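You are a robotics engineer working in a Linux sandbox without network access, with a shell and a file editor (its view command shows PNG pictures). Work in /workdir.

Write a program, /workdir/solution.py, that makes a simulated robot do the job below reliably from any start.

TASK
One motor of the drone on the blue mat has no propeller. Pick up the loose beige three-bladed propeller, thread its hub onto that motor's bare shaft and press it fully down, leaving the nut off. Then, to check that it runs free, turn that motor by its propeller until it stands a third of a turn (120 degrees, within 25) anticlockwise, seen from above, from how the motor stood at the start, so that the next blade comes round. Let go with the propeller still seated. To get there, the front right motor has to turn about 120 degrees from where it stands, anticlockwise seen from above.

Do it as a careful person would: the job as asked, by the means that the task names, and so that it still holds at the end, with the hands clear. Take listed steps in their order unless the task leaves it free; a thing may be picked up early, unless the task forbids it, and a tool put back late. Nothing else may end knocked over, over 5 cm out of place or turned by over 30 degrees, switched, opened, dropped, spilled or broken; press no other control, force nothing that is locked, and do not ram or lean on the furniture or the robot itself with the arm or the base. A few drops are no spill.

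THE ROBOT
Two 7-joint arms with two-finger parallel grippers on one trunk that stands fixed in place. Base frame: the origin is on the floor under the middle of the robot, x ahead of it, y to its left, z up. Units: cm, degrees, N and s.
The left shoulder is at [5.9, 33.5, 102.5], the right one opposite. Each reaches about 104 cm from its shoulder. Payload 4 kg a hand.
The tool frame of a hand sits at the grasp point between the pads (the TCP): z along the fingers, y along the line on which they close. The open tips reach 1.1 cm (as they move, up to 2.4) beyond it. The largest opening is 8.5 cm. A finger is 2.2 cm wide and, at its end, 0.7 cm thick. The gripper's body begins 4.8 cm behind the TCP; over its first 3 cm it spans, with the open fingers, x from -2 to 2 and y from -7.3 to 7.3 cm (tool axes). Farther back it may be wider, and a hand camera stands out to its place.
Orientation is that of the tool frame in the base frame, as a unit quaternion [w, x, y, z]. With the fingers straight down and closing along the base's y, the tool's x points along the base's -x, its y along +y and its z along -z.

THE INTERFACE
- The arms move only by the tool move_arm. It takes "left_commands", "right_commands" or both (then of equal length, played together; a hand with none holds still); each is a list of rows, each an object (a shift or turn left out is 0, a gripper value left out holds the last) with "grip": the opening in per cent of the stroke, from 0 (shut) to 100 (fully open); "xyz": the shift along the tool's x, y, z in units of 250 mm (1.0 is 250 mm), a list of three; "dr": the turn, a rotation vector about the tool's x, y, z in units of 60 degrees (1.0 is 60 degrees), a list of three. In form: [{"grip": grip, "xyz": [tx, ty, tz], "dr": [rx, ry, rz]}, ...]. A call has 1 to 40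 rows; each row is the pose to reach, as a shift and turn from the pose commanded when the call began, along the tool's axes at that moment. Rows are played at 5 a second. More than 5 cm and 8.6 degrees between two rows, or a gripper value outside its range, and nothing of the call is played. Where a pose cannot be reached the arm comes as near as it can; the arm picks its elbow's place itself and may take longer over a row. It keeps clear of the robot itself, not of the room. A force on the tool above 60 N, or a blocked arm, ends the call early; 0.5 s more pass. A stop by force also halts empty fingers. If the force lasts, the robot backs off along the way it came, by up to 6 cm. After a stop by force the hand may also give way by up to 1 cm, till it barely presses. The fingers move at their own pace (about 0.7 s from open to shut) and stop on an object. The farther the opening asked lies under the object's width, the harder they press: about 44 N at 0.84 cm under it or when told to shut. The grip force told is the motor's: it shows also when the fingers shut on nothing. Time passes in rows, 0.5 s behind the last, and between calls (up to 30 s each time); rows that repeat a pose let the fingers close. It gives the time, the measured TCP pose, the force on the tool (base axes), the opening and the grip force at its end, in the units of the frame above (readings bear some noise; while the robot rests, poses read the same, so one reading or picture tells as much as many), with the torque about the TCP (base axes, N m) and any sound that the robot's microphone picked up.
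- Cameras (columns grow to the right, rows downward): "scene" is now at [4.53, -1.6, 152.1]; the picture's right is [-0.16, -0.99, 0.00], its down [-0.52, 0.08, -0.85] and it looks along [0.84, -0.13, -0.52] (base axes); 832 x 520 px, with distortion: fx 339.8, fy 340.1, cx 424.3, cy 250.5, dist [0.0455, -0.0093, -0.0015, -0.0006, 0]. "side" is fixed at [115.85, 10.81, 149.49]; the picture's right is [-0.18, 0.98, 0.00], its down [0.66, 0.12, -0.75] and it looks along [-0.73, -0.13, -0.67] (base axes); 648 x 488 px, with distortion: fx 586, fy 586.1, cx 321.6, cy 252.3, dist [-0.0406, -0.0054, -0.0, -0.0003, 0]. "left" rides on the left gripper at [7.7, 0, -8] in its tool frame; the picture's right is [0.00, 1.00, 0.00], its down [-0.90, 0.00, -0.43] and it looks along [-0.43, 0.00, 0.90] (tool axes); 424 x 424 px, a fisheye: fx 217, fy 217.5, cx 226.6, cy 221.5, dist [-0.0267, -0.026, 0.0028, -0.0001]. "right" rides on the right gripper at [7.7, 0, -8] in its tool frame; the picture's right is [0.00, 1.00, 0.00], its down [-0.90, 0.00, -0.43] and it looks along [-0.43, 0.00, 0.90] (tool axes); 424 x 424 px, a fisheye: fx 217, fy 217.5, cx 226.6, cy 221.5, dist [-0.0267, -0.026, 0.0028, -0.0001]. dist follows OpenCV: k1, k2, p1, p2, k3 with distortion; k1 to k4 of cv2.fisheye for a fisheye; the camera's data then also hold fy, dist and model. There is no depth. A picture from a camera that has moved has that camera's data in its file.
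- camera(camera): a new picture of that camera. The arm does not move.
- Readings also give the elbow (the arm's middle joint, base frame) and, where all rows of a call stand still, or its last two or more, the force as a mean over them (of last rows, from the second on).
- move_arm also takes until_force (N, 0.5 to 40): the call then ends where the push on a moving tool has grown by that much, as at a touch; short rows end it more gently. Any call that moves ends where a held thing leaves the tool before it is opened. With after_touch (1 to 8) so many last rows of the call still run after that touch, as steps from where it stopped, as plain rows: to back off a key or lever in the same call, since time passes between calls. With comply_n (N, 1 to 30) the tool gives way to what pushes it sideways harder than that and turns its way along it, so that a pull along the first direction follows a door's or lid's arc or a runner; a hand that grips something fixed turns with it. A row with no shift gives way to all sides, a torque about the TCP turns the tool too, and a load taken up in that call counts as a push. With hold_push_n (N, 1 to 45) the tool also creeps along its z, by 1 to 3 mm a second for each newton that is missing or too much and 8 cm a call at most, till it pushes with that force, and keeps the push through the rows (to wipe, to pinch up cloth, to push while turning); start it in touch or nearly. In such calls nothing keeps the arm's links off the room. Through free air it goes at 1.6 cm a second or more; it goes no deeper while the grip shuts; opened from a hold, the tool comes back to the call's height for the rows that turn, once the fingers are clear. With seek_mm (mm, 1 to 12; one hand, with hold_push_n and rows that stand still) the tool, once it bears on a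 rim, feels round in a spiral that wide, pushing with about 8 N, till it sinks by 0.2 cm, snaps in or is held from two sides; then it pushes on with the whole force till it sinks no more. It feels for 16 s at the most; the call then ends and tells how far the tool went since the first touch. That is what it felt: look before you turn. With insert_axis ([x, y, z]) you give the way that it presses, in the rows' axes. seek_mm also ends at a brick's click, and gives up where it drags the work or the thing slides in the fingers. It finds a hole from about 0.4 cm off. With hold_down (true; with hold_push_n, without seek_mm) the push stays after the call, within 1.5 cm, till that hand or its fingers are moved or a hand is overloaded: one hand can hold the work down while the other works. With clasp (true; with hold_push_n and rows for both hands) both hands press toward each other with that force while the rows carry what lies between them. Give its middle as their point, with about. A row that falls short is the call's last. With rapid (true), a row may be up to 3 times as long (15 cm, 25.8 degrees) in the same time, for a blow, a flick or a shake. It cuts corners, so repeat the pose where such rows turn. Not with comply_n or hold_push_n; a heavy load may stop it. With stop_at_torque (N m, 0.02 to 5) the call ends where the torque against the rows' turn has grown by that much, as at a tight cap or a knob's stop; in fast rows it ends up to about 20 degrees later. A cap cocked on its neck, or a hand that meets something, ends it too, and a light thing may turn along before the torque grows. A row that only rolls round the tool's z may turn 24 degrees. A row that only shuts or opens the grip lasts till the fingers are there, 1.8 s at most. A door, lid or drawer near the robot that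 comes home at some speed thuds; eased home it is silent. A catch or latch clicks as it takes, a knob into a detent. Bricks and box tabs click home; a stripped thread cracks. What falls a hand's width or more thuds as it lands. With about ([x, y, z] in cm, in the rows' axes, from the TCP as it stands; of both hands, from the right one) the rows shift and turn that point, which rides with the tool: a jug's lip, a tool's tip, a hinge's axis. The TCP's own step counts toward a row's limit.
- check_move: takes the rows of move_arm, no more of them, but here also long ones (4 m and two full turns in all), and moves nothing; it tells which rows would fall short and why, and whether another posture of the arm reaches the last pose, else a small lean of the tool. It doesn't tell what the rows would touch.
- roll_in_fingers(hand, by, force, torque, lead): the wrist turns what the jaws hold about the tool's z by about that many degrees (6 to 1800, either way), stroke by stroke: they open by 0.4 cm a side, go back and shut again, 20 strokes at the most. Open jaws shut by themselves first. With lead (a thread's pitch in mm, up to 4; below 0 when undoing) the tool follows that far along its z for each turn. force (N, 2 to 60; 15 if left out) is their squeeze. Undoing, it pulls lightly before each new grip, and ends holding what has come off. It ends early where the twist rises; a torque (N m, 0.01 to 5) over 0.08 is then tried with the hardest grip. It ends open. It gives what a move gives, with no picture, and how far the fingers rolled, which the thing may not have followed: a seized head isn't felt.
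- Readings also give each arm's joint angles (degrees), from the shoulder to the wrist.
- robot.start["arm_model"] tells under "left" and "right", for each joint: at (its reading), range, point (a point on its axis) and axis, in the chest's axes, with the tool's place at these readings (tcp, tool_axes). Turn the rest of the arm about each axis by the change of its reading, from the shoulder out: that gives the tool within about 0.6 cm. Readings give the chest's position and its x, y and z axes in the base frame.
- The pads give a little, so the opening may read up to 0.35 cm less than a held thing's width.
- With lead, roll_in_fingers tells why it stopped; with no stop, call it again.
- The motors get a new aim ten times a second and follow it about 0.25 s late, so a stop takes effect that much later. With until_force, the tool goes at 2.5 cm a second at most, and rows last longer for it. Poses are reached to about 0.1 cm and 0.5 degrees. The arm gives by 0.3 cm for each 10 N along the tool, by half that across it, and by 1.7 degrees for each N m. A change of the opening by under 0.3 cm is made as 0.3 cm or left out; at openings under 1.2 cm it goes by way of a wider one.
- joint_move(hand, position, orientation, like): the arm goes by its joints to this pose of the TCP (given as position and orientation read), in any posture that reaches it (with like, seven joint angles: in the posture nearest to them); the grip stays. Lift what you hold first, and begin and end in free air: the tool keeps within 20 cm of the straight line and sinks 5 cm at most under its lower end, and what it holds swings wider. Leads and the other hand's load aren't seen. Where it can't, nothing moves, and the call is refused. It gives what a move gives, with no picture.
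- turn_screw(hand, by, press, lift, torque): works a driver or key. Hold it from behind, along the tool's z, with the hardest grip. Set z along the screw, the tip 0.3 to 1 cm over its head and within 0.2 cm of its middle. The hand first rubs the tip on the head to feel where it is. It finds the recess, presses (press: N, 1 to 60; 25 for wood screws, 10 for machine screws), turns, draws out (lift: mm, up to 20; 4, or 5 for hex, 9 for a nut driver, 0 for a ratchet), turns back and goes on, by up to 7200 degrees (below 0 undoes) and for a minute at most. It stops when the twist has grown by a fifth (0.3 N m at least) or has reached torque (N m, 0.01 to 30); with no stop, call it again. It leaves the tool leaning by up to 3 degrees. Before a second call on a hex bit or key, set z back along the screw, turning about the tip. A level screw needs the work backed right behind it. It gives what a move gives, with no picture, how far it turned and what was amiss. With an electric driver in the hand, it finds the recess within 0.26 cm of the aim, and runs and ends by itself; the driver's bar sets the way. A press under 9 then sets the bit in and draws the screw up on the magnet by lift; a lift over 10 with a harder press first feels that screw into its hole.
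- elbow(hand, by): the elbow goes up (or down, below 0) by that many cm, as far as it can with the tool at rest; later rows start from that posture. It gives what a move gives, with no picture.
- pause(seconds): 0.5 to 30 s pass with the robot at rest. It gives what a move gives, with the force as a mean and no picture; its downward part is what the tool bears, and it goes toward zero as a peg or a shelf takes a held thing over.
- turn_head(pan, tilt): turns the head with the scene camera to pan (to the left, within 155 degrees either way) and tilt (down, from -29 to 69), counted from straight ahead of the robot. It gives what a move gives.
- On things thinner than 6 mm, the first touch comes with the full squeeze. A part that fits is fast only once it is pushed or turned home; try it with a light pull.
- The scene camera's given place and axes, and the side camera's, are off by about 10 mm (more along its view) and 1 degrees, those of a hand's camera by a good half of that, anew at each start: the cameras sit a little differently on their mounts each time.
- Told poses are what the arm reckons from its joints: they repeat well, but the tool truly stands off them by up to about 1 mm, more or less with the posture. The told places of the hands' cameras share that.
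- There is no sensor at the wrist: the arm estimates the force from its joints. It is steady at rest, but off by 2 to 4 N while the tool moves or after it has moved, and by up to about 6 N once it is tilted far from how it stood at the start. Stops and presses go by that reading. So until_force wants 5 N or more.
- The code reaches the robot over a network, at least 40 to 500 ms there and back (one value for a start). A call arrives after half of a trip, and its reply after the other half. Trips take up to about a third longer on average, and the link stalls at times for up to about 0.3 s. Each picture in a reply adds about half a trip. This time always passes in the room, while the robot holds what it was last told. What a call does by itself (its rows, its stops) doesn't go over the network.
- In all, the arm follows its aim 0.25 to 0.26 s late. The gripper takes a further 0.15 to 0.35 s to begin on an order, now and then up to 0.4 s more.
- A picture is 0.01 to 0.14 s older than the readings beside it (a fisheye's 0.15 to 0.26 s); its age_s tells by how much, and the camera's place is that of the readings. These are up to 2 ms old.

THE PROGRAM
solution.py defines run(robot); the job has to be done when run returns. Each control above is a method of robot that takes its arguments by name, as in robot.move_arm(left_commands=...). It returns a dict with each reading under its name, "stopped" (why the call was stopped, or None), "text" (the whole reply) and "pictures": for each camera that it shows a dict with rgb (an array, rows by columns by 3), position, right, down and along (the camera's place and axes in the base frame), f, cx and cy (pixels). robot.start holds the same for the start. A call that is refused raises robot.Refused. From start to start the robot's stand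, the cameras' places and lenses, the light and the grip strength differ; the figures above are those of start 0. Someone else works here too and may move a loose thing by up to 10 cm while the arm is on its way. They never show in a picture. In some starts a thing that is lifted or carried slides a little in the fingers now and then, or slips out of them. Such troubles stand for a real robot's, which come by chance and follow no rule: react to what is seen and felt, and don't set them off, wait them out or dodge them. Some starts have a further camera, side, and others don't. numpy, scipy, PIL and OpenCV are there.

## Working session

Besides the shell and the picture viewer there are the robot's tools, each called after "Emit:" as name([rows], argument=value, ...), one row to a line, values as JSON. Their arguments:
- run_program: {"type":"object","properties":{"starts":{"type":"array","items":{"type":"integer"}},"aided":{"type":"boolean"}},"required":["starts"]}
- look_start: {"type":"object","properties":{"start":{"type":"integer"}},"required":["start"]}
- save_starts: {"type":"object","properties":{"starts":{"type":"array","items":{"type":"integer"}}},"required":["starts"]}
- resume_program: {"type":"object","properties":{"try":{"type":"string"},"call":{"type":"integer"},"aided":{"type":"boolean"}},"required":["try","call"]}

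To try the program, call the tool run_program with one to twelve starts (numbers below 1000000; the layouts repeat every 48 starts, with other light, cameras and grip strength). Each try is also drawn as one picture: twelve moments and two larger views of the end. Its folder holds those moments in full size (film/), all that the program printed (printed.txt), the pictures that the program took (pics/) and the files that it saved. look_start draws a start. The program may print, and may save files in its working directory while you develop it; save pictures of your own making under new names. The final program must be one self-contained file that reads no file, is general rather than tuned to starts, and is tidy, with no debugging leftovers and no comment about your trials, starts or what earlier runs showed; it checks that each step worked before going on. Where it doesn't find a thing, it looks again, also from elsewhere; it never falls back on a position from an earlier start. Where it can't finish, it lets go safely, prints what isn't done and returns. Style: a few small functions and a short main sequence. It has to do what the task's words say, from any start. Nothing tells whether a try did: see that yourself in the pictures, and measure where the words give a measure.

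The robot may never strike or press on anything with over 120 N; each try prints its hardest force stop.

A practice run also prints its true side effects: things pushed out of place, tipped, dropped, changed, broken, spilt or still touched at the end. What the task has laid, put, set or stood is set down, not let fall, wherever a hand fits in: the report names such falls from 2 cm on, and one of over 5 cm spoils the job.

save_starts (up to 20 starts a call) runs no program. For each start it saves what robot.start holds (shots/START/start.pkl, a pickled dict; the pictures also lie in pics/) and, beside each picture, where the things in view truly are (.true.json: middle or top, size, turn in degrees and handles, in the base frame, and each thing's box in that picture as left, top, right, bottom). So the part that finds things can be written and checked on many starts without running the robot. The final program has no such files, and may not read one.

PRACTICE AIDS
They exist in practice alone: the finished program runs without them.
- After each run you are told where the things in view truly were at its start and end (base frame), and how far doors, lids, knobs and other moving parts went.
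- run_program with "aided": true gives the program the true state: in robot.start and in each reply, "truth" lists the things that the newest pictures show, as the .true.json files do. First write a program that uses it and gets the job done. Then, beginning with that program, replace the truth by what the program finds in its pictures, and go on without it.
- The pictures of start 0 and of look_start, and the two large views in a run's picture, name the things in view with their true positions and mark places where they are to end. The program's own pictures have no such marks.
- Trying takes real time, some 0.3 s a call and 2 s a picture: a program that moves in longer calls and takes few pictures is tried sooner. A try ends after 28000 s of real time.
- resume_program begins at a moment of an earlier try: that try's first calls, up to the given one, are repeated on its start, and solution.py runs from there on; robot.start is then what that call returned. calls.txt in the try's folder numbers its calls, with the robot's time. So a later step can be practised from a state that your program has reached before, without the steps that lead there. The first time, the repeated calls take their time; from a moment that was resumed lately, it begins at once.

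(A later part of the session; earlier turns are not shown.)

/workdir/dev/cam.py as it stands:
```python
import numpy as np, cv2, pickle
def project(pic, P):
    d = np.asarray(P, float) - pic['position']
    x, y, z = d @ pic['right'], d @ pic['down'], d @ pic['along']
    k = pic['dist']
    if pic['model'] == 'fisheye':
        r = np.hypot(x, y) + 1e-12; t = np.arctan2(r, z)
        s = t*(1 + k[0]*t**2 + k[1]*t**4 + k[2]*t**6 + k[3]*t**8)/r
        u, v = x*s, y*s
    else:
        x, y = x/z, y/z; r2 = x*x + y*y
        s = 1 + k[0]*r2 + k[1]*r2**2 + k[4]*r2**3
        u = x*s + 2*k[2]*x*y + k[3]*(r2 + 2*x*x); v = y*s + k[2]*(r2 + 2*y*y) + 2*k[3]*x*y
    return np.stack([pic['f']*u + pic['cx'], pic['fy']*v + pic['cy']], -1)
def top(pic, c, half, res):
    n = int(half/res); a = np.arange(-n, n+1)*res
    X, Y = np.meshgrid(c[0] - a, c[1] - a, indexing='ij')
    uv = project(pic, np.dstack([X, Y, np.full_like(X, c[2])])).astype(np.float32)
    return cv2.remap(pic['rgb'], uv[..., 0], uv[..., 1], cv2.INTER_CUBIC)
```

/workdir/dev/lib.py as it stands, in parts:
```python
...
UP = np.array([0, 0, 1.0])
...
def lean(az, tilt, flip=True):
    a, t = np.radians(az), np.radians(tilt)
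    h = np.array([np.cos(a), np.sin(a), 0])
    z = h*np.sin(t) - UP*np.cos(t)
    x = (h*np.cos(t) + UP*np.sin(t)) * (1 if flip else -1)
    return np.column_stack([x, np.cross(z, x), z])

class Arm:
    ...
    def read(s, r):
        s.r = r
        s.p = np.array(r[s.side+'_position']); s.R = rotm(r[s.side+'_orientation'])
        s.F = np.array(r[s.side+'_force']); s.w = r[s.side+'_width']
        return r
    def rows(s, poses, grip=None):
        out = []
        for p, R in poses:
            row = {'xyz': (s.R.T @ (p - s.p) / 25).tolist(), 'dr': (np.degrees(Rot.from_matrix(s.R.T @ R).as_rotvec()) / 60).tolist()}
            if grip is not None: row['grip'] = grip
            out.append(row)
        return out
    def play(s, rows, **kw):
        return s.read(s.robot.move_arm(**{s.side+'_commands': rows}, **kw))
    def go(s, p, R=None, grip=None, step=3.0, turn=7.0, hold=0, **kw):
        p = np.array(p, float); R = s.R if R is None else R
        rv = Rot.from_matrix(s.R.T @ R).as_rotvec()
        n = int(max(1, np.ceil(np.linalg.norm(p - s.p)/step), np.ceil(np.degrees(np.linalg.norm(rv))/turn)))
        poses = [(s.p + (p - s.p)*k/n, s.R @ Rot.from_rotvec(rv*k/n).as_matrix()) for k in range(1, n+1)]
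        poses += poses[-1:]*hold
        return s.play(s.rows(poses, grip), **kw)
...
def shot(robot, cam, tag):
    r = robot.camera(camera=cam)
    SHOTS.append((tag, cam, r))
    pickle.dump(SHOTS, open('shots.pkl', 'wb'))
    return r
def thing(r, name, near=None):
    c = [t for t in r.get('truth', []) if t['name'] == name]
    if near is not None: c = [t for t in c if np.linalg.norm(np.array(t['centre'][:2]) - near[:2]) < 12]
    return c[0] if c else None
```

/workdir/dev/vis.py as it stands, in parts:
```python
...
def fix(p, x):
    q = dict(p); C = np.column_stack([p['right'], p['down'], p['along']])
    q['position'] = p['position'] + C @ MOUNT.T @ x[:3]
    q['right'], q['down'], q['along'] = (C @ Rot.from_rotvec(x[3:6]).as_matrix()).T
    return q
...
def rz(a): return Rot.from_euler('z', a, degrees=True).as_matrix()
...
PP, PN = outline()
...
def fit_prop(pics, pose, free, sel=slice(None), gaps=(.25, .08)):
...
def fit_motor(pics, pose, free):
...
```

Emit:
run_program(starts=[0], aided=true)

```text
start 0: the program ran to its end; ended at 545 s after 285 calls; force stops 0; side effects: none; picture: runs/011_start0/film.png
truly, at the start (base frame, cm): front right motor middle [80.3, -8.0, 83.1], turned to -0.0 degrees (shut 0.0, open 360.0); propeller middle [67.3, 4.5, 80.4], turned -90.0 degrees; printed camera mount middle [74.5, 12.0, 81.2], turned -90.0 degrees; circuit board middle [75.0, 19.0, 80.6], turned -90.0 degrees; circuit board middle [75.0, 24.0, 80.6], turned -82.0 degrees
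truly, at the end (base frame, cm): front right motor middle [80.0, -8.0, 83.1], turned to 7.5 degrees (shut 0.0, open 360.0); propeller middle [59.8, 1.1, 80.4], turned 162.0 degrees; brass insert middle [74.5, 12.0, 82.2], slid to 0.0 (shut 0.0, open 0.5); printed camera mount middle [74.5, 12.0, 81.2], turned -90.0 degrees; circuit board middle [75.0, 19.0, 80.6], turned -90.0 degrees; solder reel middle [84.5, 12.0, 84.3], turned to -0.0 degrees (shut 0.0, open 360.0); solder dispenser middle [83.6, 12.0, 82.9], turned -90.0 degrees; circuit board middle [75.0, 24.0, 80.6], turned -82.0 degrees; racing drone middle [86.7, -17.2, 85.3], turned 117.0 degrees; propeller nut middle [79.8, -26.1, 84.8], turned -89.0 degrees; propeller middle [79.6, -27.5, 84.2], turned -89.0 degrees; front left motor middle [79.8, -26.1, 83.1], turned to -0.0 degrees (shut 0.0, open 360.0); front battery strap middle [89.0, -17.2, 86.5], turned to -0.1 degrees (shut -12.0, open 35.0); propeller nut middle [93.6, -8.2, 84.8], turned -89.0 degrees; propeller middle [94.5, -7.5, 84.2], turned -89.0 degrees; rear right motor middle [93.6, -8.2, 83.1], turned to -0.0 degrees (shut 0.0, open 360.0)
truly, parts that move: front right motor turns from 0 (shut) to 360 (open) degrees: -0 at the start, -0.9 to 15.4 on the way, 7.5 at the end; front left motor turns from 0 (shut) to 360 (open) degrees: -0 at the start, -0 to -0 on the way, -0 at the end; front battery strap turns from -12 (shut) to 35 (open) degrees: -0 at the start, -0.1 to -0 on the way, -0.1 at the end; rear battery strap turns from -12 (shut) to 35 (open) degrees: 0 at the start, 0 to 0 on the way, 0 at the end; solder reel turns from 0 (shut) to 360 (open) degrees: -0 at the start, -0 to -0 on the way, -0 at the end; rear right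 motor turns from 0 (shut) to 360 (open) degrees: -0 at the start, -0 to -0 on the way, -0 at the end; brass insert slides from 0 (shut) to 5 (open) mm: 0 at the start, 0 to 0 on the way, 0 at the end
0 0 0.25 [65.86  4.74 80.4   2.98] 59
   before w 1.2 [-0.32  0.03] yaw -26.6 sc 71 true (-108.0, 2) dz 0.12
   after w 1.2 [-0.32  0.06] yaw -26.5 sc 66 true (-108.0, 2) dz 0.14
1 9 0.35 [61.76 -0.06 80.4   3.36] 58
   before w 1.23 [0.   0.08] yaw -19.0 sc 56 true (-101.0, 3) dz -0.08
   after w 1.2 [-0.05  0.05] yaw -21.8 sc 58 true (-104.0, 5) dz -0.16
2 21 0.25 [61.79  0.21 80.4   9.95] 56
   before w 1.23 [-0.21  0.03] yaw -22.1 sc 65 true (-104.0, 1) dz 0.07
   after w 1.23 [-0.23  0.05] yaw -22.4 sc 62 true (-104.0, 2) dz 0.05
3 21 0.35 [61.8  -0.01 80.4   2.98] 54
   before w 1.2 [-0.15  0.05] yaw -24.5 sc 62 true (-106.0, 3) dz -0.06
   after w 1.2 [-0.16  0.02] yaw -24.6 sc 59 true (-106.0, 3) dz -0.09
4 9 0.25 [ 61.84  -0.19  80.4  -55.04] 60
   before w 1.31 [-0.07  0.04] yaw -12.2 sc 63 true (26.0, 0) dz 0.1
   after w 1.31 [-0.07  0.05] yaw -12.3 sc 59 true (26.0, 0) dz 0.14
5 9 0.25 [61.81 -0.03 80.4  -4.95] 55
   before w 1.31 [-0.15  0.05] yaw -10.2 sc 61 true (28.0, 0) dz 0.14
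   after w 1.31 [-0.08  0.04] yaw -10.8 sc 63 true (27.0, 0) dz 0.13
6 0 0.25 [61.96  0.11 80.4   1.94] 54
   before w 1.37 [-0.13  0.04] yaw -5.2 sc 62 true (33.0, 0) dz 0.12
   after w 1.2 [-0.37  0.06] yaw -26.7 sc 65 true (12.0, 0) dz -0.04
7 18 0.25 [61.71 -0.12 80.4   3.41] 54
   before w 1.23 [-0.18  0.04] yaw -20.0 sc 61 true (18.0, 1) dz 0.04
   after w 1.23 [-0.12  0.04] yaw -21.3 sc 57 true (17.0, 2) dz 0.04
8 9 0.25 [ 62.08  -0.09  80.4  -54.58] 53
   before w 1.37 [-0.14  0.03] yaw -9.0 sc 60 true (149.0, 1) dz 0.18
   after w 1.37 [-0.13  0.03] yaw -8.6 sc 64 true (149.0, 0) dz 0.18
9 9 0.25 [61.89  0.01 80.4   1.72] 54
   before w 1.2 [-0.28  0.08] yaw -26.0 sc 66 true (132.0, 3) dz 0.16
   after w 1.2 [-0.23  0.06] yaw -26.8 sc 62 true (131.0, 4) dz 0.03
10 0 0.25 [ 61.79   0.76  80.4  -16.38] 5
   before w 0.0 [-0.31  0.11] yaw 0.9 sc 11 true (162.0, 0) dz -6.71
   after w 0.0 [-0.33  0.08] yaw 0.4 sc 10 true (162.0, 0) dz -6.71
11 18 0.25 [ 61.86   0.3   80.4  -17.23] 3
   before w 0.0 [-0.29  0.17] yaw 19.9 sc 12 true (162.0, 0) dz -6.57
   after w 0.0 [-0.33  0.07] yaw -8.3 sc 10 true (162.0, 0) dz -6.6
```

```bash
cd /workdir; head -16 runs/011_start0/printed.txt
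```

```text
0 0 0.25 [65.86  4.74 80.4   2.98] 59
   before w 1.2 [-0.32  0.03] yaw -26.6 sc 71 true (-108.0, 2) dz 0.12
   after w 1.2 [-0.32  0.06] yaw -26.5 sc 66 true (-108.0, 2) dz 0.14
1 9 0.35 [61.76 -0.06 80.4   3.36] 58
   before w 1.23 [0.   0.08] yaw -19.0 sc 56 true (-101.0, 3) dz -0.08
   after w 1.2 [-0.05  0.05] yaw -21.8 sc 58 true (-104.0, 5) dz -0.16
2 21 0.25 [61.79  0.21 80.4   9.95] 56
   before w 1.23 [-0.21  0.03] yaw -22.1 sc 65 true (-104.0, 1) dz 0.07
   after w 1.23 [-0.23  0.05] yaw -22.4 sc 62 true (-104.0, 2) dz 0.05
3 21 0.35 [61.8  -0.01 80.4   2.98] 54
   before w 1.2 [-0.15  0.05] yaw -24.5 sc 62 true (-106.0, 3) dz -0.06
   after w 1.2 [-0.16  0.02] yaw -24.6 sc 59 true (-106.0, 3) dz -0.09
4 9 0.25 [ 61.84  -0.19  80.4  -55.04] 60
   before w 1.31 [-0.07  0.04] yaw -12.2 sc 63 true (26.0, 0) dz 0.1
   after w 1.31 [-0.07  0.05] yaw -12.3 sc 59 true (26.0, 0) dz 0.14
5 9 0.25 [61.81 -0.03 80.4  -4.95] 55
```

```bash
cd /workdir; grep camera runs/011_start0/calls.txt | sed -n 8p; cat > dev/e9.py <<'E'
X0 = np.array([-0.15, 0.27, -0.325, *np.radians([-0.48, 0.56, 0.05])])
CORNER = np.array([-1.1, 0, 2.35])
np.set_printoptions(precision=2, suppress=True)
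HELD = (abs(PP[:, 1]) < .45) | (PP[:, 0] > 2.2)
def run(robot):
    A = Arm.__new__(Arm); A.robot, A.side = robot, 'right'; A.read(robot.pause(seconds=.5))
    def see(tag): 
        r = shot(robot, 'right', tag)
        c = [t for t in r['truth'] if t['name'] == 'propeller' and t['centre'][0] < 86 and t['centre'][1] > -15]
        m = thing(r, 'front right motor')
        see.t = (c and (c[0]['yaw'], c[0]['tilt']), m and (m['centre'], m['now']))
        return fix(r['pictures']['right'], X0)
    az = 11; R = lean(az, 35); M = np.array([80.18, -7.96, 83.5, 40])
    for d in ([0, 0], [0, .12], [.12, 0], [-.15, -.1], [0, -.25], [-.25, 0.1]):
        pics = []; offs = []
        for sy in (-1, 1):
            A.go(M[:3] + rz(az) @ [-3, 3*sy, 3.5] - R @ CORNER, R, hold=2); pics.append(see(f'm{sy}'))
            c = A.p + A.R @ CORNER
            pose, s = fit_prop(pics[-1:], [*(c + [-.2, 0, .1]), az - 22, 0, 0], [0, 1, 3], HELD); offs.append(pose[:3] - A.p)
        M, s2 = max((fit_motor(pics, [*M[:3], a], [0, 1, 2, 3]) for a in range(0, 60, 10)), key=lambda x: x[1])
        print('hand', A.w, rz(-az) @ (pose[:3] - c), offs[1] - offs[0], round(pose[3] - az), round(s), 'motor', M, round(s2, 2), see.t)
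        off = offs[1]
        A.go(M[:3] + [*d, 3] - off, R, hold=1); A.go(M[:3] + [*d, 2.4] - off, R, hold=1); e0 = A.p + off - M[:3]; t0 = A.r['time']
        r = A.play([{}]*3, hold_push_n=5, seek_mm=4, insert_axis=(A.R.T @ -UP).tolist())
        print(d, e0, A.p + off - M[:3], A.F, round(r['time'] - t0), r['stopped'], r['text'][:r['text'].find('time:')], r['text'][r['text'].find('head pan'):][28:])
        A.go(A.p + [0, 0, 2.5], A.R, step=.3)
E
cat dev/lib.py dev/cam.py dev/vis.py dev/e9.py > solution.py
```

```text
62 118.2 s camera
```

Emit:
resume_program(try="runs/011_start0", call=61, aided=true)

```text
start 0: the program ran to its end; ended at 258 s after 49 calls; force stops 0; side effects: prop fr tipped; picture: runs/012_start0/film.png
truly, at the start (base frame, cm): front right motor middle [80.3, -8.0, 83.1], turned to -0.0 degrees (shut 0.0, open 360.0); propeller middle [67.3, 4.5, 80.4], turned -90.0 degrees; printed camera mount middle [74.5, 12.0, 81.2], turned -90.0 degrees; circuit board middle [75.0, 19.0, 80.6], turned -90.0 degrees; circuit board middle [75.0, 24.0, 80.6], turned -82.0 degrees
truly, at the end (base frame, cm): front right motor middle [79.2, -6.7, 83.1], turned to -201.1 degrees (shut 0.0, open 360.0); propeller middle [81.7, -8.8, 82.4], turned -114.0 degrees; racing drone middle [85.8, -15.9, 85.3], turned 117.0 degrees; front battery strap middle [88.1, -15.9, 86.5], turned to -0.0 degrees (shut -12.0, open 35.0); rear battery strap middle [90.6, -15.4, 86.5], turned to -0.0 degrees (shut -12.0, open 35.0); propeller nut middle [92.8, -7.0, 84.8], turned -90.0 degrees; propeller middle [93.7, -6.3, 84.2], turned -90.0 degrees; rear right motor middle [92.8, -7.0, 83.1], turned to -0.0 degrees (shut 0.0, open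 360.0); silicone work mat middle [89.7, -17.5, 80.8], turned -90.0 degrees; propeller nut middle [78.8, -24.8, 84.8], turned -90.0 degrees; propeller middle [78.6, -26.2, 84.2], turned -90.0 degrees; front left motor middle [78.8, -24.8, 83.1], turned to -0.0 degrees (shut 0.0, open 360.0); propeller nut middle [98.6, -4.2, 81.0], turned -90.0 degrees; solder reel middle [84.5, 12.0, 84.3], turned to -0.0 degrees (shut 0.0, open 360.0); solder dispenser middle [83.6, 12.0, 82.9], turned -90.0 degrees; brass insert middle [74.5, 12.0, 82.2], slid to 0.0 (shut 0.0, open 0.5)
truly, parts that move: front right motor turns from 0 (shut) to 360 (open) degrees: -0 at the start, -209.8 to 4.9 on the way, -201.1 at the end; front left motor turns from 0 (shut) to 360 (open) degrees: -0 at the start, -0 to -0 on the way, -0 at the end; front battery strap turns from -12 (shut) to 35 (open) degrees: -0 at the start, -0.1 to -0 on the way, -0 at the end; rear battery strap turns from -12 (shut) to 35 (open) degrees: 0 at the start, 0 to 0 on the way, -0 at the end; solder reel turns from 0 (shut) to 360 (open) degrees: -0 at the start, -0 to -0 on the way, -0 at the end; rear right motor turns from 0 (shut) to 360 (open) degrees: -0 at the start, -0 to -0 on the way, -0 at the end; rear left motor turns from 0 (shut) to 360 (open) degrees: -0 at the start, -0 to -0 on the way, -0 at the end; brass insert slides from 0 (shut) to 5 (open) mm: 0 at the start, 0 to 0 on the way, 0 at the end
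hand 1.23 [-0.22  0.05  0.1 ] [-0.01  0.01 -0.  ] -23 59 motor [80.13 -7.95 83.55 44.35] 0.63 ((-104.0, 2), ([80.3, -8.0, 83.1], 4.8))
[0, 0] [-0.02  0.11  2.4 ] [0.05 0.12 2.12] [ 2.8 -4.4  4.1] 18 None  
hand 1.23 [-0.22  0.03  0.1 ] [-0.02  0.01 -0.  ] -23 61 motor [79.97 -7.75 83.49 37.96] 0.59 ((-105.0, 2), ([80.1, -7.8, 83.1], -122.3))
[0, 0.12] [0.02 0.13 2.39] [-0.1  -0.13  1.69] [-0.2 -1.8  0. ] 18 None  
hand 1.2 [-0.24  0.04  0.1 ] [-0.   -0.01 -0.  ] -24 58 motor [79.9  -7.83 83.6  36.57] 0.62 ((-106.0, 4), ([80.0, -7.9, 83.1], -123.7))
[0.12, 0] [ 0.1  -0.    2.32] [0.28 0.14 2.02] [-0.7 -0.9  5.3] 18 None  
hand 1.2 [-0.3   0.05  0.1 ] [-0.04  0.01  0.  ] -25 54 motor [79.89 -7.83 83.48  4.46] 0.59 ((-107.0, 8), ([80.0, -7.9, 83.1], -155.4))
[-0.15, -0.1] [-0.13 -0.13  2.43] [-0.02  0.06  0.73] [-1.5 -2.4  0.7] 6 stopped in row 3 (right hand): it sank and bears again, or is held from two sides; the commanded pose is now the measured one  
stopped in row 3 (right hand): it sank and bears again, or is held from two sides; the commanded pose is now the measured one
hand 1.2 [-0.29  0.08  0.1 ] [-0.    0.02  0.  ] -25 55 motor [79.94 -7.79 83.52 15.22] 0.56 ((-107.0, 8), ([80.0, -7.8, 83.1], -144.6))
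[0, -0.25] [ 0.04 -0.15  2.5 ] [0.61 0.69 0.52] [ 1.1 -2.4  1.3] 17 stopped in row 3 (right hand): it sank and bears again, or is held from two sides; the commanded pose is now the measured one  
stopped in row 3 (right hand): it sank and bears again, or is held from two sides; the commanded pose is now the measured one
hand 1.2 [-0.34  0.02  0.1 ] [-0.1  -0.07 -0.  ] -27 45 motor [79.91 -8.03 83.74  0.87] 0.12 ((-108.0, 16), ([79.6, -6.6, 83.1], -209.8))
[-0.25, 0.1] [-0.21  0.15  2.39] [0.17 0.35 0.36] [-1.  -2.9  1. ] 6 stopped in row 3 (right hand): it sank and bears again, or is held from two sides; the commanded pose is now the measured one  
stopped in row 3 (right hand): it sank and bears again, or is held from two sides; the commanded pose is now the measured one
```

```bash
cd /workdir; head -5 runs/012_start0/printed.txt | cut -c1-400
```

```text
hand 1.23 [-0.22  0.05  0.1 ] [-0.01  0.01 -0.  ] -23 59 motor [80.13 -7.95 83.55 44.35] 0.63 ((-104.0, 2), ([80.3, -8.0, 83.1], 4.8))
[0, 0] [-0.02  0.11  2.4 ] [0.05 0.12 2.12] [ 2.8 -4.4  4.1] 18 None  
hand 1.23 [-0.22  0.03  0.1 ] [-0.02  0.01 -0.  ] -23 61 motor [79.97 -7.75 83.49 37.96] 0.59 ((-105.0, 2), ([80.1, -7.8, 83.1], -122.3))
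[0, 0.12] [0.02 0.13 2.39] [-0.1  -0.13  1.69] [-0.2 -1.8  0. ] 18 None  
hand 1.2 [-0.24  0.04  0.1 ] [-0.   -0.01 -0.  ] -24 58 motor [79.9  -7.83 83.6  36.57] 0.62 ((-106.0, 4), ([80.0, -7.9, 83.1], -123.7))
```

```bash
cd /workdir; cat > dev/e10.py <<'E'
np.set_printoptions(precision=2, suppress=True, linewidth=200)
def run(robot):
    A = Arm.__new__(Arm); A.robot, A.side = robot, 'right'; A.read(robot.pause(seconds=.5))
    def shift(ds, **kw): return A.play(A.rows([(A.p + d, A.R) for d in ds]), **kw)
    def test(name, steps, rows=1, **kw):
        E = []
        for d in steps:
            d = np.array(d, float); shift([d*k/rows for k in range(1, rows + 1)] + [d]*kw.get('hold', 0)); test.c = test.c + d; E.append(A.p - test.c)
        print(name); print(np.int32(np.round(np.array(E).T*100)))
    test.c = A.p.copy()
    test('still', [[0, 0, 0]]*5)
    test('down', [[0, 0, -.1]]*10)
    test('x', [[.03, 0, 0]]*10)
    test('y', [[0, .03, 0]]*10)
    test('hop', [[0, 0, .5], [0, 0, -.5]]*5, 5)
    test('hop hold', [[0, 0, .5], [0, 0, -.5]]*5, 5, hold=5)
    E = []
    for k in range(5): A.read(robot.pause(seconds=1)); E.append(A.p - test.c)
    print(np.int32(np.round(np.array(E).T*100)))
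E
cat dev/lib.py dev/cam.py dev/vis.py dev/e10.py > solution.py
```

```text
(no output)
```

Emit:
resume_program(try="runs/011_start0", call=61)

```text
start 0: the program ran to its end; ended at 209 s after 61 calls; force stops 0; side effects: prop fr is still touched; picture: runs/013_start0/film.png
truly, at the start (base frame, cm): front right motor middle [80.3, -8.0, 83.1], turned to -0.0 degrees (shut 0.0, open 360.0); propeller middle [67.3, 4.5, 80.4], turned -90.0 degrees; printed camera mount middle [74.5, 12.0, 81.2], turned -90.0 degrees; circuit board middle [75.0, 19.0, 80.6], turned -90.0 degrees; circuit board middle [75.0, 24.0, 80.6], turned -82.0 degrees
truly, at the end (base frame, cm): front right motor middle [80.3, -8.0, 83.1], turned to 4.8 degrees (shut 0.0, open 360.0); propeller middle [77.5, -4.3, 86.0], turned -106.0 degrees; brass insert middle [74.5, 12.0, 82.2], slid to 0.0 (shut 0.0, open 0.5); printed camera mount middle [74.5, 12.0, 81.2], turned -90.0 degrees; racing drone middle [86.8, -17.2, 85.3], turned 117.0 degrees; solder reel middle [84.5, 12.0, 84.3], turned to -0.0 degrees (shut 0.0, open 360.0); propeller nut middle [93.9, -8.3, 84.8], turned -90.0 degrees; propeller middle [94.7, -7.6, 84.2], turned -90.0 degrees; front battery strap middle [89.1, -17.3, 86.5], turned to -0.0 degrees (shut -12.0, open 35.0); solder dispenser middle [83.6, 12.0, 82.9], turned -90.0 degrees; rear right motor middle [93.9, -8.3, 83.1], turned to -0.0 degrees (shut 0.0, open 360.0); rear battery strap middle [91.7, -16.7, 86.5], turned to 0.0 degrees (shut -12.0, open 35.0); silicone work mat middle [89.8, -17.5, 80.8], turned -90.0 degrees; propeller nut middle [79.8, -26.1, 84.8], turned -90.0 degrees; propeller middle [79.6,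 -27.5, 84.2], turned -90.0 degrees; front left motor middle [79.8, -26.1, 83.1], turned to -0.0 degrees (shut 0.0, open 360.0)
truly, parts that move: front right motor turns from 0 (shut) to 360 (open) degrees: -0 at the start, -0 to 4.8 on the way, 4.8 at the end; solder reel turns from 0 (shut) to 360 (open) degrees: -0 at the start, -0 to -0 on the way, -0 at the end; front battery strap turns from -12 (shut) to 35 (open) degrees: -0 at the start, -0 to -0 on the way, -0 at the end; rear right motor turns from 0 (shut) to 360 (open) degrees: -0 at the start, -0 to -0 on the way, -0 at the end; rear battery strap turns from -12 (shut) to 35 (open) degrees: 0 at the start, 0 to 0 on the way, 0 at the end; front left motor turns from 0 (shut) to 360 (open) degrees: -0 at the start, -0 to -0 on the way, -0 at the end; brass insert slides from 0 (shut) to 5 (open) mm: 0 at the start, 0 to 0 on the way, 0 at the end
still
[[0 0 0 0 0]
 [0 0 0 0 0]
 [0 0 0 0 0]]
down
[[-1 -1 -1  1 -1 -2 -1  0 -1 -2]
 [-3 -3 -2 -3 -3 -4 -3 -4 -3 -3]
 [ 1  0 -5 -4 -2  6  5  4  2  2]]
x
[[ -4  -7   1  -4  -7   2  -1  -5   3  -1]
 [ -4  -4  -6  -5  -4 -10  -9  -9 -10  -9]
 [  4   4   5   4   5 -10  -7  -8  -5  -5]]
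y
[[ -1  -1  -1   0   0 -10  -9  -9  -9  -7]
 [-11 -15  -7 -12 -15  -3  -9 -12 -15  -5]
 [ -5  -6  -7  -7  -6  -9  -7  -8  -8  -7]]
hop
[[ -6  -8  -9  -9 -11 -11 -11 -10 -10  -9]
 [-10  -6 -13  -6 -14  -7 -11  -9 -12  -8]
 [ -2 -10  -7  -6  -1  -4  -9  -7  -5  -6]]
hop hold
[[-10  -8 -11  -9  -7  -6 -12  -9 -11  -8]
 [-11  -8  -9  -7  -5  -8 -10  -7  -9  -7]
 [ -7  -3  -8  -7  -3  -2  -9  -4  -7  -3]]
[[-8 -9 -8 -8 -8]
 [-7 -7 -7 -7 -7]
 [-3 -3 -3 -3 -3]]
```

```bash
cd /workdir; ls; ls dev runs; cat dev/lib.py dev/cam.py dev/vis.py dev/ba.py dev/mont.py
```

```text
dev
pics
runs
shots
solution.py
start0
tab.py
dev:
X005.pkl
ba.py
cam.py
e1.py
e10.py
e2.py
e3.py
e4.py
e5.py
e6.py
e7.py
e8.py
e9.py
lib.py
mont.py
vis.py

runs:
004_start0
005_start0
005_start1
005_start2
005_start3
005_start4
006_start0
007_start0
008_start0
009_start0
010_start0
011_start0
012_start0
013_start0
import pickle
import numpy as np, cv2
from scipy.spatial.transform import Rotation as Rot

UP = np.array([0, 0, 1.0])
def rotm(q): return Rot.from_quat([q[1], q[2], q[3], q[0]]).as_matrix()
def quat(R):
    x, y, z, w = Rot.from_matrix(R).as_quat(); return [w, x, y, z]
def lean(az, tilt, flip=True):
    a, t = np.radians(az), np.radians(tilt)
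    h = np.array([np.cos(a), np.sin(a), 0])
    z = h*np.sin(t) - UP*np.cos(t)
    x = (h*np.cos(t) + UP*np.sin(t)) * (1 if flip else -1)
    return np.column_stack([x, np.cross(z, x), z])

class Arm:
    def __init__(s, robot, side):
        s.robot, s.side = robot, side
        s.read(robot.start); s.log = []
    def read(s, r):
        s.r = r
        s.p = np.array(r[s.side+'_position']); s.R = rotm(r[s.side+'_orientation'])
        s.F = np.array(r[s.side+'_force']); s.w = r[s.side+'_width']
        return r
    def rows(s, poses, grip=None):
        out = []
        for p, R in poses:
            row = {'xyz': (s.R.T @ (p - s.p) / 25).tolist(), 'dr': (np.degrees(Rot.from_matrix(s.R.T @ R).as_rotvec()) / 60).tolist()}
            if grip is not None: row['grip'] = grip
            out.append(row)
        return out
    def play(s, rows, **kw):
        return s.read(s.robot.move_arm(**{s.side+'_commands': rows}, **kw))
    def go(s, p, R=None, grip=None, step=3.0, turn=7.0, hold=0, **kw):
        p = np.array(p, float); R = s.R if R is None else R
        rv = Rot.from_matrix(s.R.T @ R).as_rotvec()
        n = int(max(1, np.ceil(np.linalg.norm(p - s.p)/step), np.ceil(np.degrees(np.linalg.norm(rv))/turn)))
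        poses = [(s.p + (p - s.p)*k/n, s.R @ Rot.from_rotvec(rv*k/n).as_matrix()) for k in range(1, n+1)]
        poses += poses[-1:]*hold
        return s.play(s.rows(poses, grip), **kw)
    def grip(s, g, n=1):
        return s.play([{'grip': g}]*n)
    def say(s, tag=''):
        r = s.r
        print(tag, s.side, 't', r['time'], 'p', s.p, 'F', s.F, 'M', r[s.side+'_moment'], 'w', s.w, 'ff', r[s.side+'_finger_force'], 'q', r[s.side+'_joint angles'], 'stop', r['stopped'])

SHOTS = []
def shot(robot, cam, tag):
    r = robot.camera(camera=cam)
    SHOTS.append((tag, cam, r))
    pickle.dump(SHOTS, open('shots.pkl', 'wb'))
    return r
def thing(r, name, near=None):
    c = [t for t in r.get('truth', []) if t['name'] == name]
    if near is not None: c = [t for t in c if np.linalg.norm(np.array(t['centre'][:2]) - near[:2]) < 12]
    return c[0] if c else None
import numpy as np, cv2, pickle
def project(pic, P):
    d = np.asarray(P, float) - pic['position']
    x, y, z = d @ pic['right'], d @ pic['down'], d @ pic['along']
    k = pic['dist']
    if pic['model'] == 'fisheye':
        r = np.hypot(x, y) + 1e-12; t = np.arctan2(r, z)
        s = t*(1 + k[0]*t**2 + k[1]*t**4 + k[2]*t**6 + k[3]*t**8)/r
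        u, v = x*s, y*s
    else:
        x, y = x/z, y/z; r2 = x*x + y*y
        s = 1 + k[0]*r2 + k[1]*r2**2 + k[4]*r2**3
        u = x*s + 2*k[2]*x*y + k[3]*(r2 + 2*x*x); v = y*s + k[2]*(r2 + 2*y*y) + 2*k[3]*x*y
    return np.stack([pic['f']*u + pic['cx'], pic['fy']*v + pic['cy']], -1)
def top(pic, c, half, res):
    n = int(half/res); a = np.arange(-n, n+1)*res
    X, Y = np.meshgrid(c[0] - a, c[1] - a, indexing='ij')
    uv = project(pic, np.dstack([X, Y, np.full_like(X, c[2])])).astype(np.float32)
    return cv2.remap(pic['rgb'], uv[..., 0], uv[..., 1], cv2.INTER_CUBIC)
from scipy.optimize import minimize
from scipy.ndimage import map_coordinates
_a = np.radians(25.5)
MOUNT = np.array([[0, 1, 0], [-np.cos(_a), 0, -np.sin(_a)], [-np.sin(_a), 0, np.cos(_a)]]).T
def fix(p, x):
    q = dict(p); C = np.column_stack([p['right'], p['down'], p['along']])
    q['position'] = p['position'] + C @ MOUNT.T @ x[:3]
    q['right'], q['down'], q['along'] = (C @ Rot.from_rotvec(x[3:6]).as_matrix()).T
    return q
def heading(a):
    a = np.radians(a); return np.stack([np.cos(a), np.sin(a), 0*a], -1)
def rz(a): return Rot.from_euler('z', a, degrees=True).as_matrix()
def outline():
    r = np.linspace(.9, 6.3, 28); R = [.75, 1.3, 2.2, 3, 4, 5, 6.4]
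    lo = np.interp(r, R, [-.26, -.44, -.67, -.65, -.54, -.38, -.13]); hi = np.interp(r, R, [.29, .47, .67, .72, .71, .65, .46])
    P = [np.column_stack([r, lo, 0*r]), np.column_stack([r, hi, 0*r]), [[6.52, y, 0] for y in (0, .1, .2, .3)], .675*heading(np.arange(30, 91, 10.)), .22*heading(np.arange(0, 120, 15.))]
    N = [np.tile([0, -1, 0], (28, 1)), np.tile([0, 1, 0], (28, 1)), np.tile([1, 0, 0], (4, 1)), heading(np.arange(30, 91, 10.)), -heading(np.arange(0, 120, 15.))]
    P, N = np.vstack(P), np.vstack(N)
    return np.vstack([P @ rz(a).T for a in (0, 120, 240)]), np.vstack([N @ rz(a).T for a in (0, 120, 240)])
PP, PN = outline()
def pale(p): return cv2.GaussianBlur(p['rgb'][..., :2].min(2).astype(np.float32), (0, 0), .7)
def sample(p, im, P):
    uv = project(p, P); return map_coordinates(im, [uv[..., 1], uv[..., 0]], order=1)
def fit_prop(pics, pose, free, sel=slice(None), gaps=(.25, .08)):
    ims = [pale(p) for p in pics]; pose = np.array(pose, float); sc = np.array([.15, .15, .3, 3, 3, 3])[free]
    for gap in gaps:
        def cost(d):
            x = pose.copy(); x[free] += d*sc
            R = Rot.from_euler('ZYX', x[3:], degrees=True).as_matrix()
            return -np.mean([sample(p, im, (PP - gap*PN)[sel] @ R.T + x[:3]) - sample(p, im, (PP + gap*PN)[sel] @ R.T + x[:3]) for p, im in zip(pics, ims)])
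        n = len(free)
        s = minimize(cost, np.zeros(n), method='Nelder-Mead', options=dict(initial_simplex=np.vstack([np.zeros(n), np.eye(n)]), xatol=.01, fatol=.01))
        pose[free] += s.x*sc
    return pose, -s.fun
def bell():
    a = np.arange(-1.3, 1.31, .05); X, Y = np.meshgrid(a, a); r = np.hypot(X, Y); keep = (r > .5) & (r < 1.3)
    X, Y, r = X[keep], Y[keep], r[keep]
    off = abs(r*np.sin((np.arctan2(Y, X) + np.pi/6) % (np.pi/3) - np.pi/6))
    d = np.minimum(abs(off - .215), abs(r - 1.27))
    return np.column_stack([X, Y, 0*X]), np.exp(-(d/.11)**2)
BP, BV = bell()
def grey(p): return cv2.GaussianBlur(np.log(p['rgb'].min(2).astype(np.float32) + 10), (0, 0), .5)
def fit_motor(pics, pose, free):
    ims = [grey(p) for p in pics]; pose = np.array(pose, float); sc = np.array([.1, .1, .2, 4])[free]
    def cost(d):
        x = pose.copy(); x[free] += d*sc
        return -np.mean([np.corrcoef(sample(p, im, BP @ rz(x[3]).T + x[:3]), BV)[0, 1] for p, im in zip(pics, ims)])
    n = len(free)
    s = minimize(cost, np.zeros(n), method='Nelder-Mead', options=dict(initial_simplex=np.vstack([np.zeros(n), np.eye(n)]), xatol=.01, fatol=.001))
    pose[free] += s.x*sc
    return pose, -s.fun
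import sys; sys.path.insert(0,'/workdir/dev')
from cam import *; from mont import mont
from lib import rotm
from scipy.optimize import least_squares
from scipy.spatial.transform import Rotation as Rot
from scipy.sparse import lil_matrix
a=np.radians(25.5); MOUNT=np.array([[0,1,0],[-np.cos(a),0,-np.sin(a)],[-np.sin(a),0,np.cos(a)]]).T
def load(run):
    S=pickle.load(open(f'{run}/shots.pkl','rb')); d={}
    for t,c,r in S:
        p=dict(r['pictures'][c]); p['r']=r
        if c in('left','right'): p['R']=np.column_stack([p['right'],p['down'],p['along']])@MOUNT.T; p['tcp']=p['position']-p['R']@[7.7,0,-8]
        d[t]=p
    return d
def fix(p,x):
    q=dict(p); C=np.column_stack([p['right'],p['down'],p['along']])
    q['position']=p['position']+p['R']@x[:3]
    C=C@Rot.from_rotvec(x[3:6]).as_matrix()
    q['right'],q['down'],q['along']=C.T
    return q
def ray(p,uv):
    uv=np.asarray(uv,float)
    x=(uv[...,0]-p['cx'])/p['f']; y=(uv[...,1]-p['cy'])/p['fy']; r=np.hypot(x,y)+1e-12; t=r.copy(); k=p['dist']
    for _ in range(15): t=r/(1+k[0]*t**2+k[1]*t**4+k[2]*t**6+k[3]*t**8)
    s=np.sin(t)/r
    return (x*s)[...,None]*p['right']+(y*s)[...,None]*p['down']+np.cos(t)[...,None]*p['along']
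def feats(p,c):
    res=.08; half=24
    im=top(p,c,half,res); g=cv2.cvtColor(im,cv2.COLOR_RGB2GRAY)
    g=np.uint8(255*(g/255.)**.6)
    kp,de=cv2.SIFT_create(contrastThreshold=.015).detectAndCompute(g,None)
    xy=np.array([k.pt for k in kp]); n=int(half/res)
    P=np.column_stack([c[0]-(xy[:,1]-n)*res,c[1]-(xy[:,0]-n)*res,np.full(len(xy),c[2])])
    uv=project(p,P)
    ok=(np.hypot(uv[:,0]-p['cx'],uv[:,1]-p['cy'])<185)
    return P[ok],uv[ok],de[ok]
def matches(ps,c):
    F=[feats(p,c) for p in ps]; out=[]
    for i in range(len(ps)):
        for j in range(i):
            m=cv2.BFMatcher().knnMatch(F[i][2],F[j][2],k=2)
            m=[(a.queryIdx,a.trainIdx) for a,b in m if a.distance<.7*b.distance and np.linalg.norm(F[i][0][a.queryIdx]-F[j][0][a.trainIdx])<2.5]
            if len(m)>5:
                a,b=np.array(m).T; out.append((i,j,F[i][1][a],F[j][1][b]))
    return out
def epi(ps,ms,x):
    q=[fix(p,x) for p in ps]; r=[]
    for i,j,a,b in ms:
        da,db=ray(q[i],a),ray(q[j],b); t=q[j]['position']-q[i]['position']
        e=np.cross(da,db)@t
        r.append(217*e/np.sqrt((np.cross(t,da)**2).sum(1)+(np.cross(t,db)**2).sum(1)))
    return np.concatenate(r)
def calib(ps,c):
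    ms=matches(ps,c)
    s=least_squares(lambda x:epi(ps,ms,x),np.zeros(6),loss='soft_l1',f_scale=.5)
    s=least_squares(lambda x:epi(ps,ms,x),s.x,loss='cauchy',f_scale=.4)
    return s.x,np.median(abs(s.fun)),len(s.fun)
if __name__=='__main__':
    np.set_printoptions(precision=3,suppress=True)
    X={}
    for s in range(5):
        d=load(f'runs/005_start{s}')
        c=np.array([*d['c0']['tcp'][:2]+[5,0],80.5])
        for keys in (['c0','c1','c2','c3','c4','c5','c6','p0','p1','p2','p3','m0','m2','m3'],['c0','c1','c2','c3','c4','c5','c6'],['c0','c1','c2','c3','c4'],['c0','c1','c2','p0','m0']):
            x,e,n=calib([d[k] for k in keys],c); print(s,len(keys),x[:3],np.degrees(x[3:]),round(e,2),n)
            X.setdefault(s,x)
    pickle.dump(X,open('dev/X005.pkl','wb'))
import sys, cv2, numpy as np
def mont(ims, cols, out='/tmp/m.png'):
    h=max(i.shape[0] for i in ims); w=max(i.shape[1] for i in ims)
    rows=-(-len(ims)//cols)
    W=np.zeros((rows*h,cols*w,3),np.uint8)
    for k,i in enumerate(ims):
        if i.ndim==2: i=np.dstack([i]*3)
        W[k//cols*h:k//cols*h+i.shape[0],k%cols*w:k%cols*w+i.shape[1]]=i
    cv2.imwrite(out,W)
if __name__=='__main__':
    cols=int(sys.argv[1]); sc=float(sys.argv[2])
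    mont([cv2.resize(cv2.imread(f),None,fx=sc,fy=sc,interpolation=cv2.INTER_CUBIC) for f in sys.argv[3:]],cols)
```

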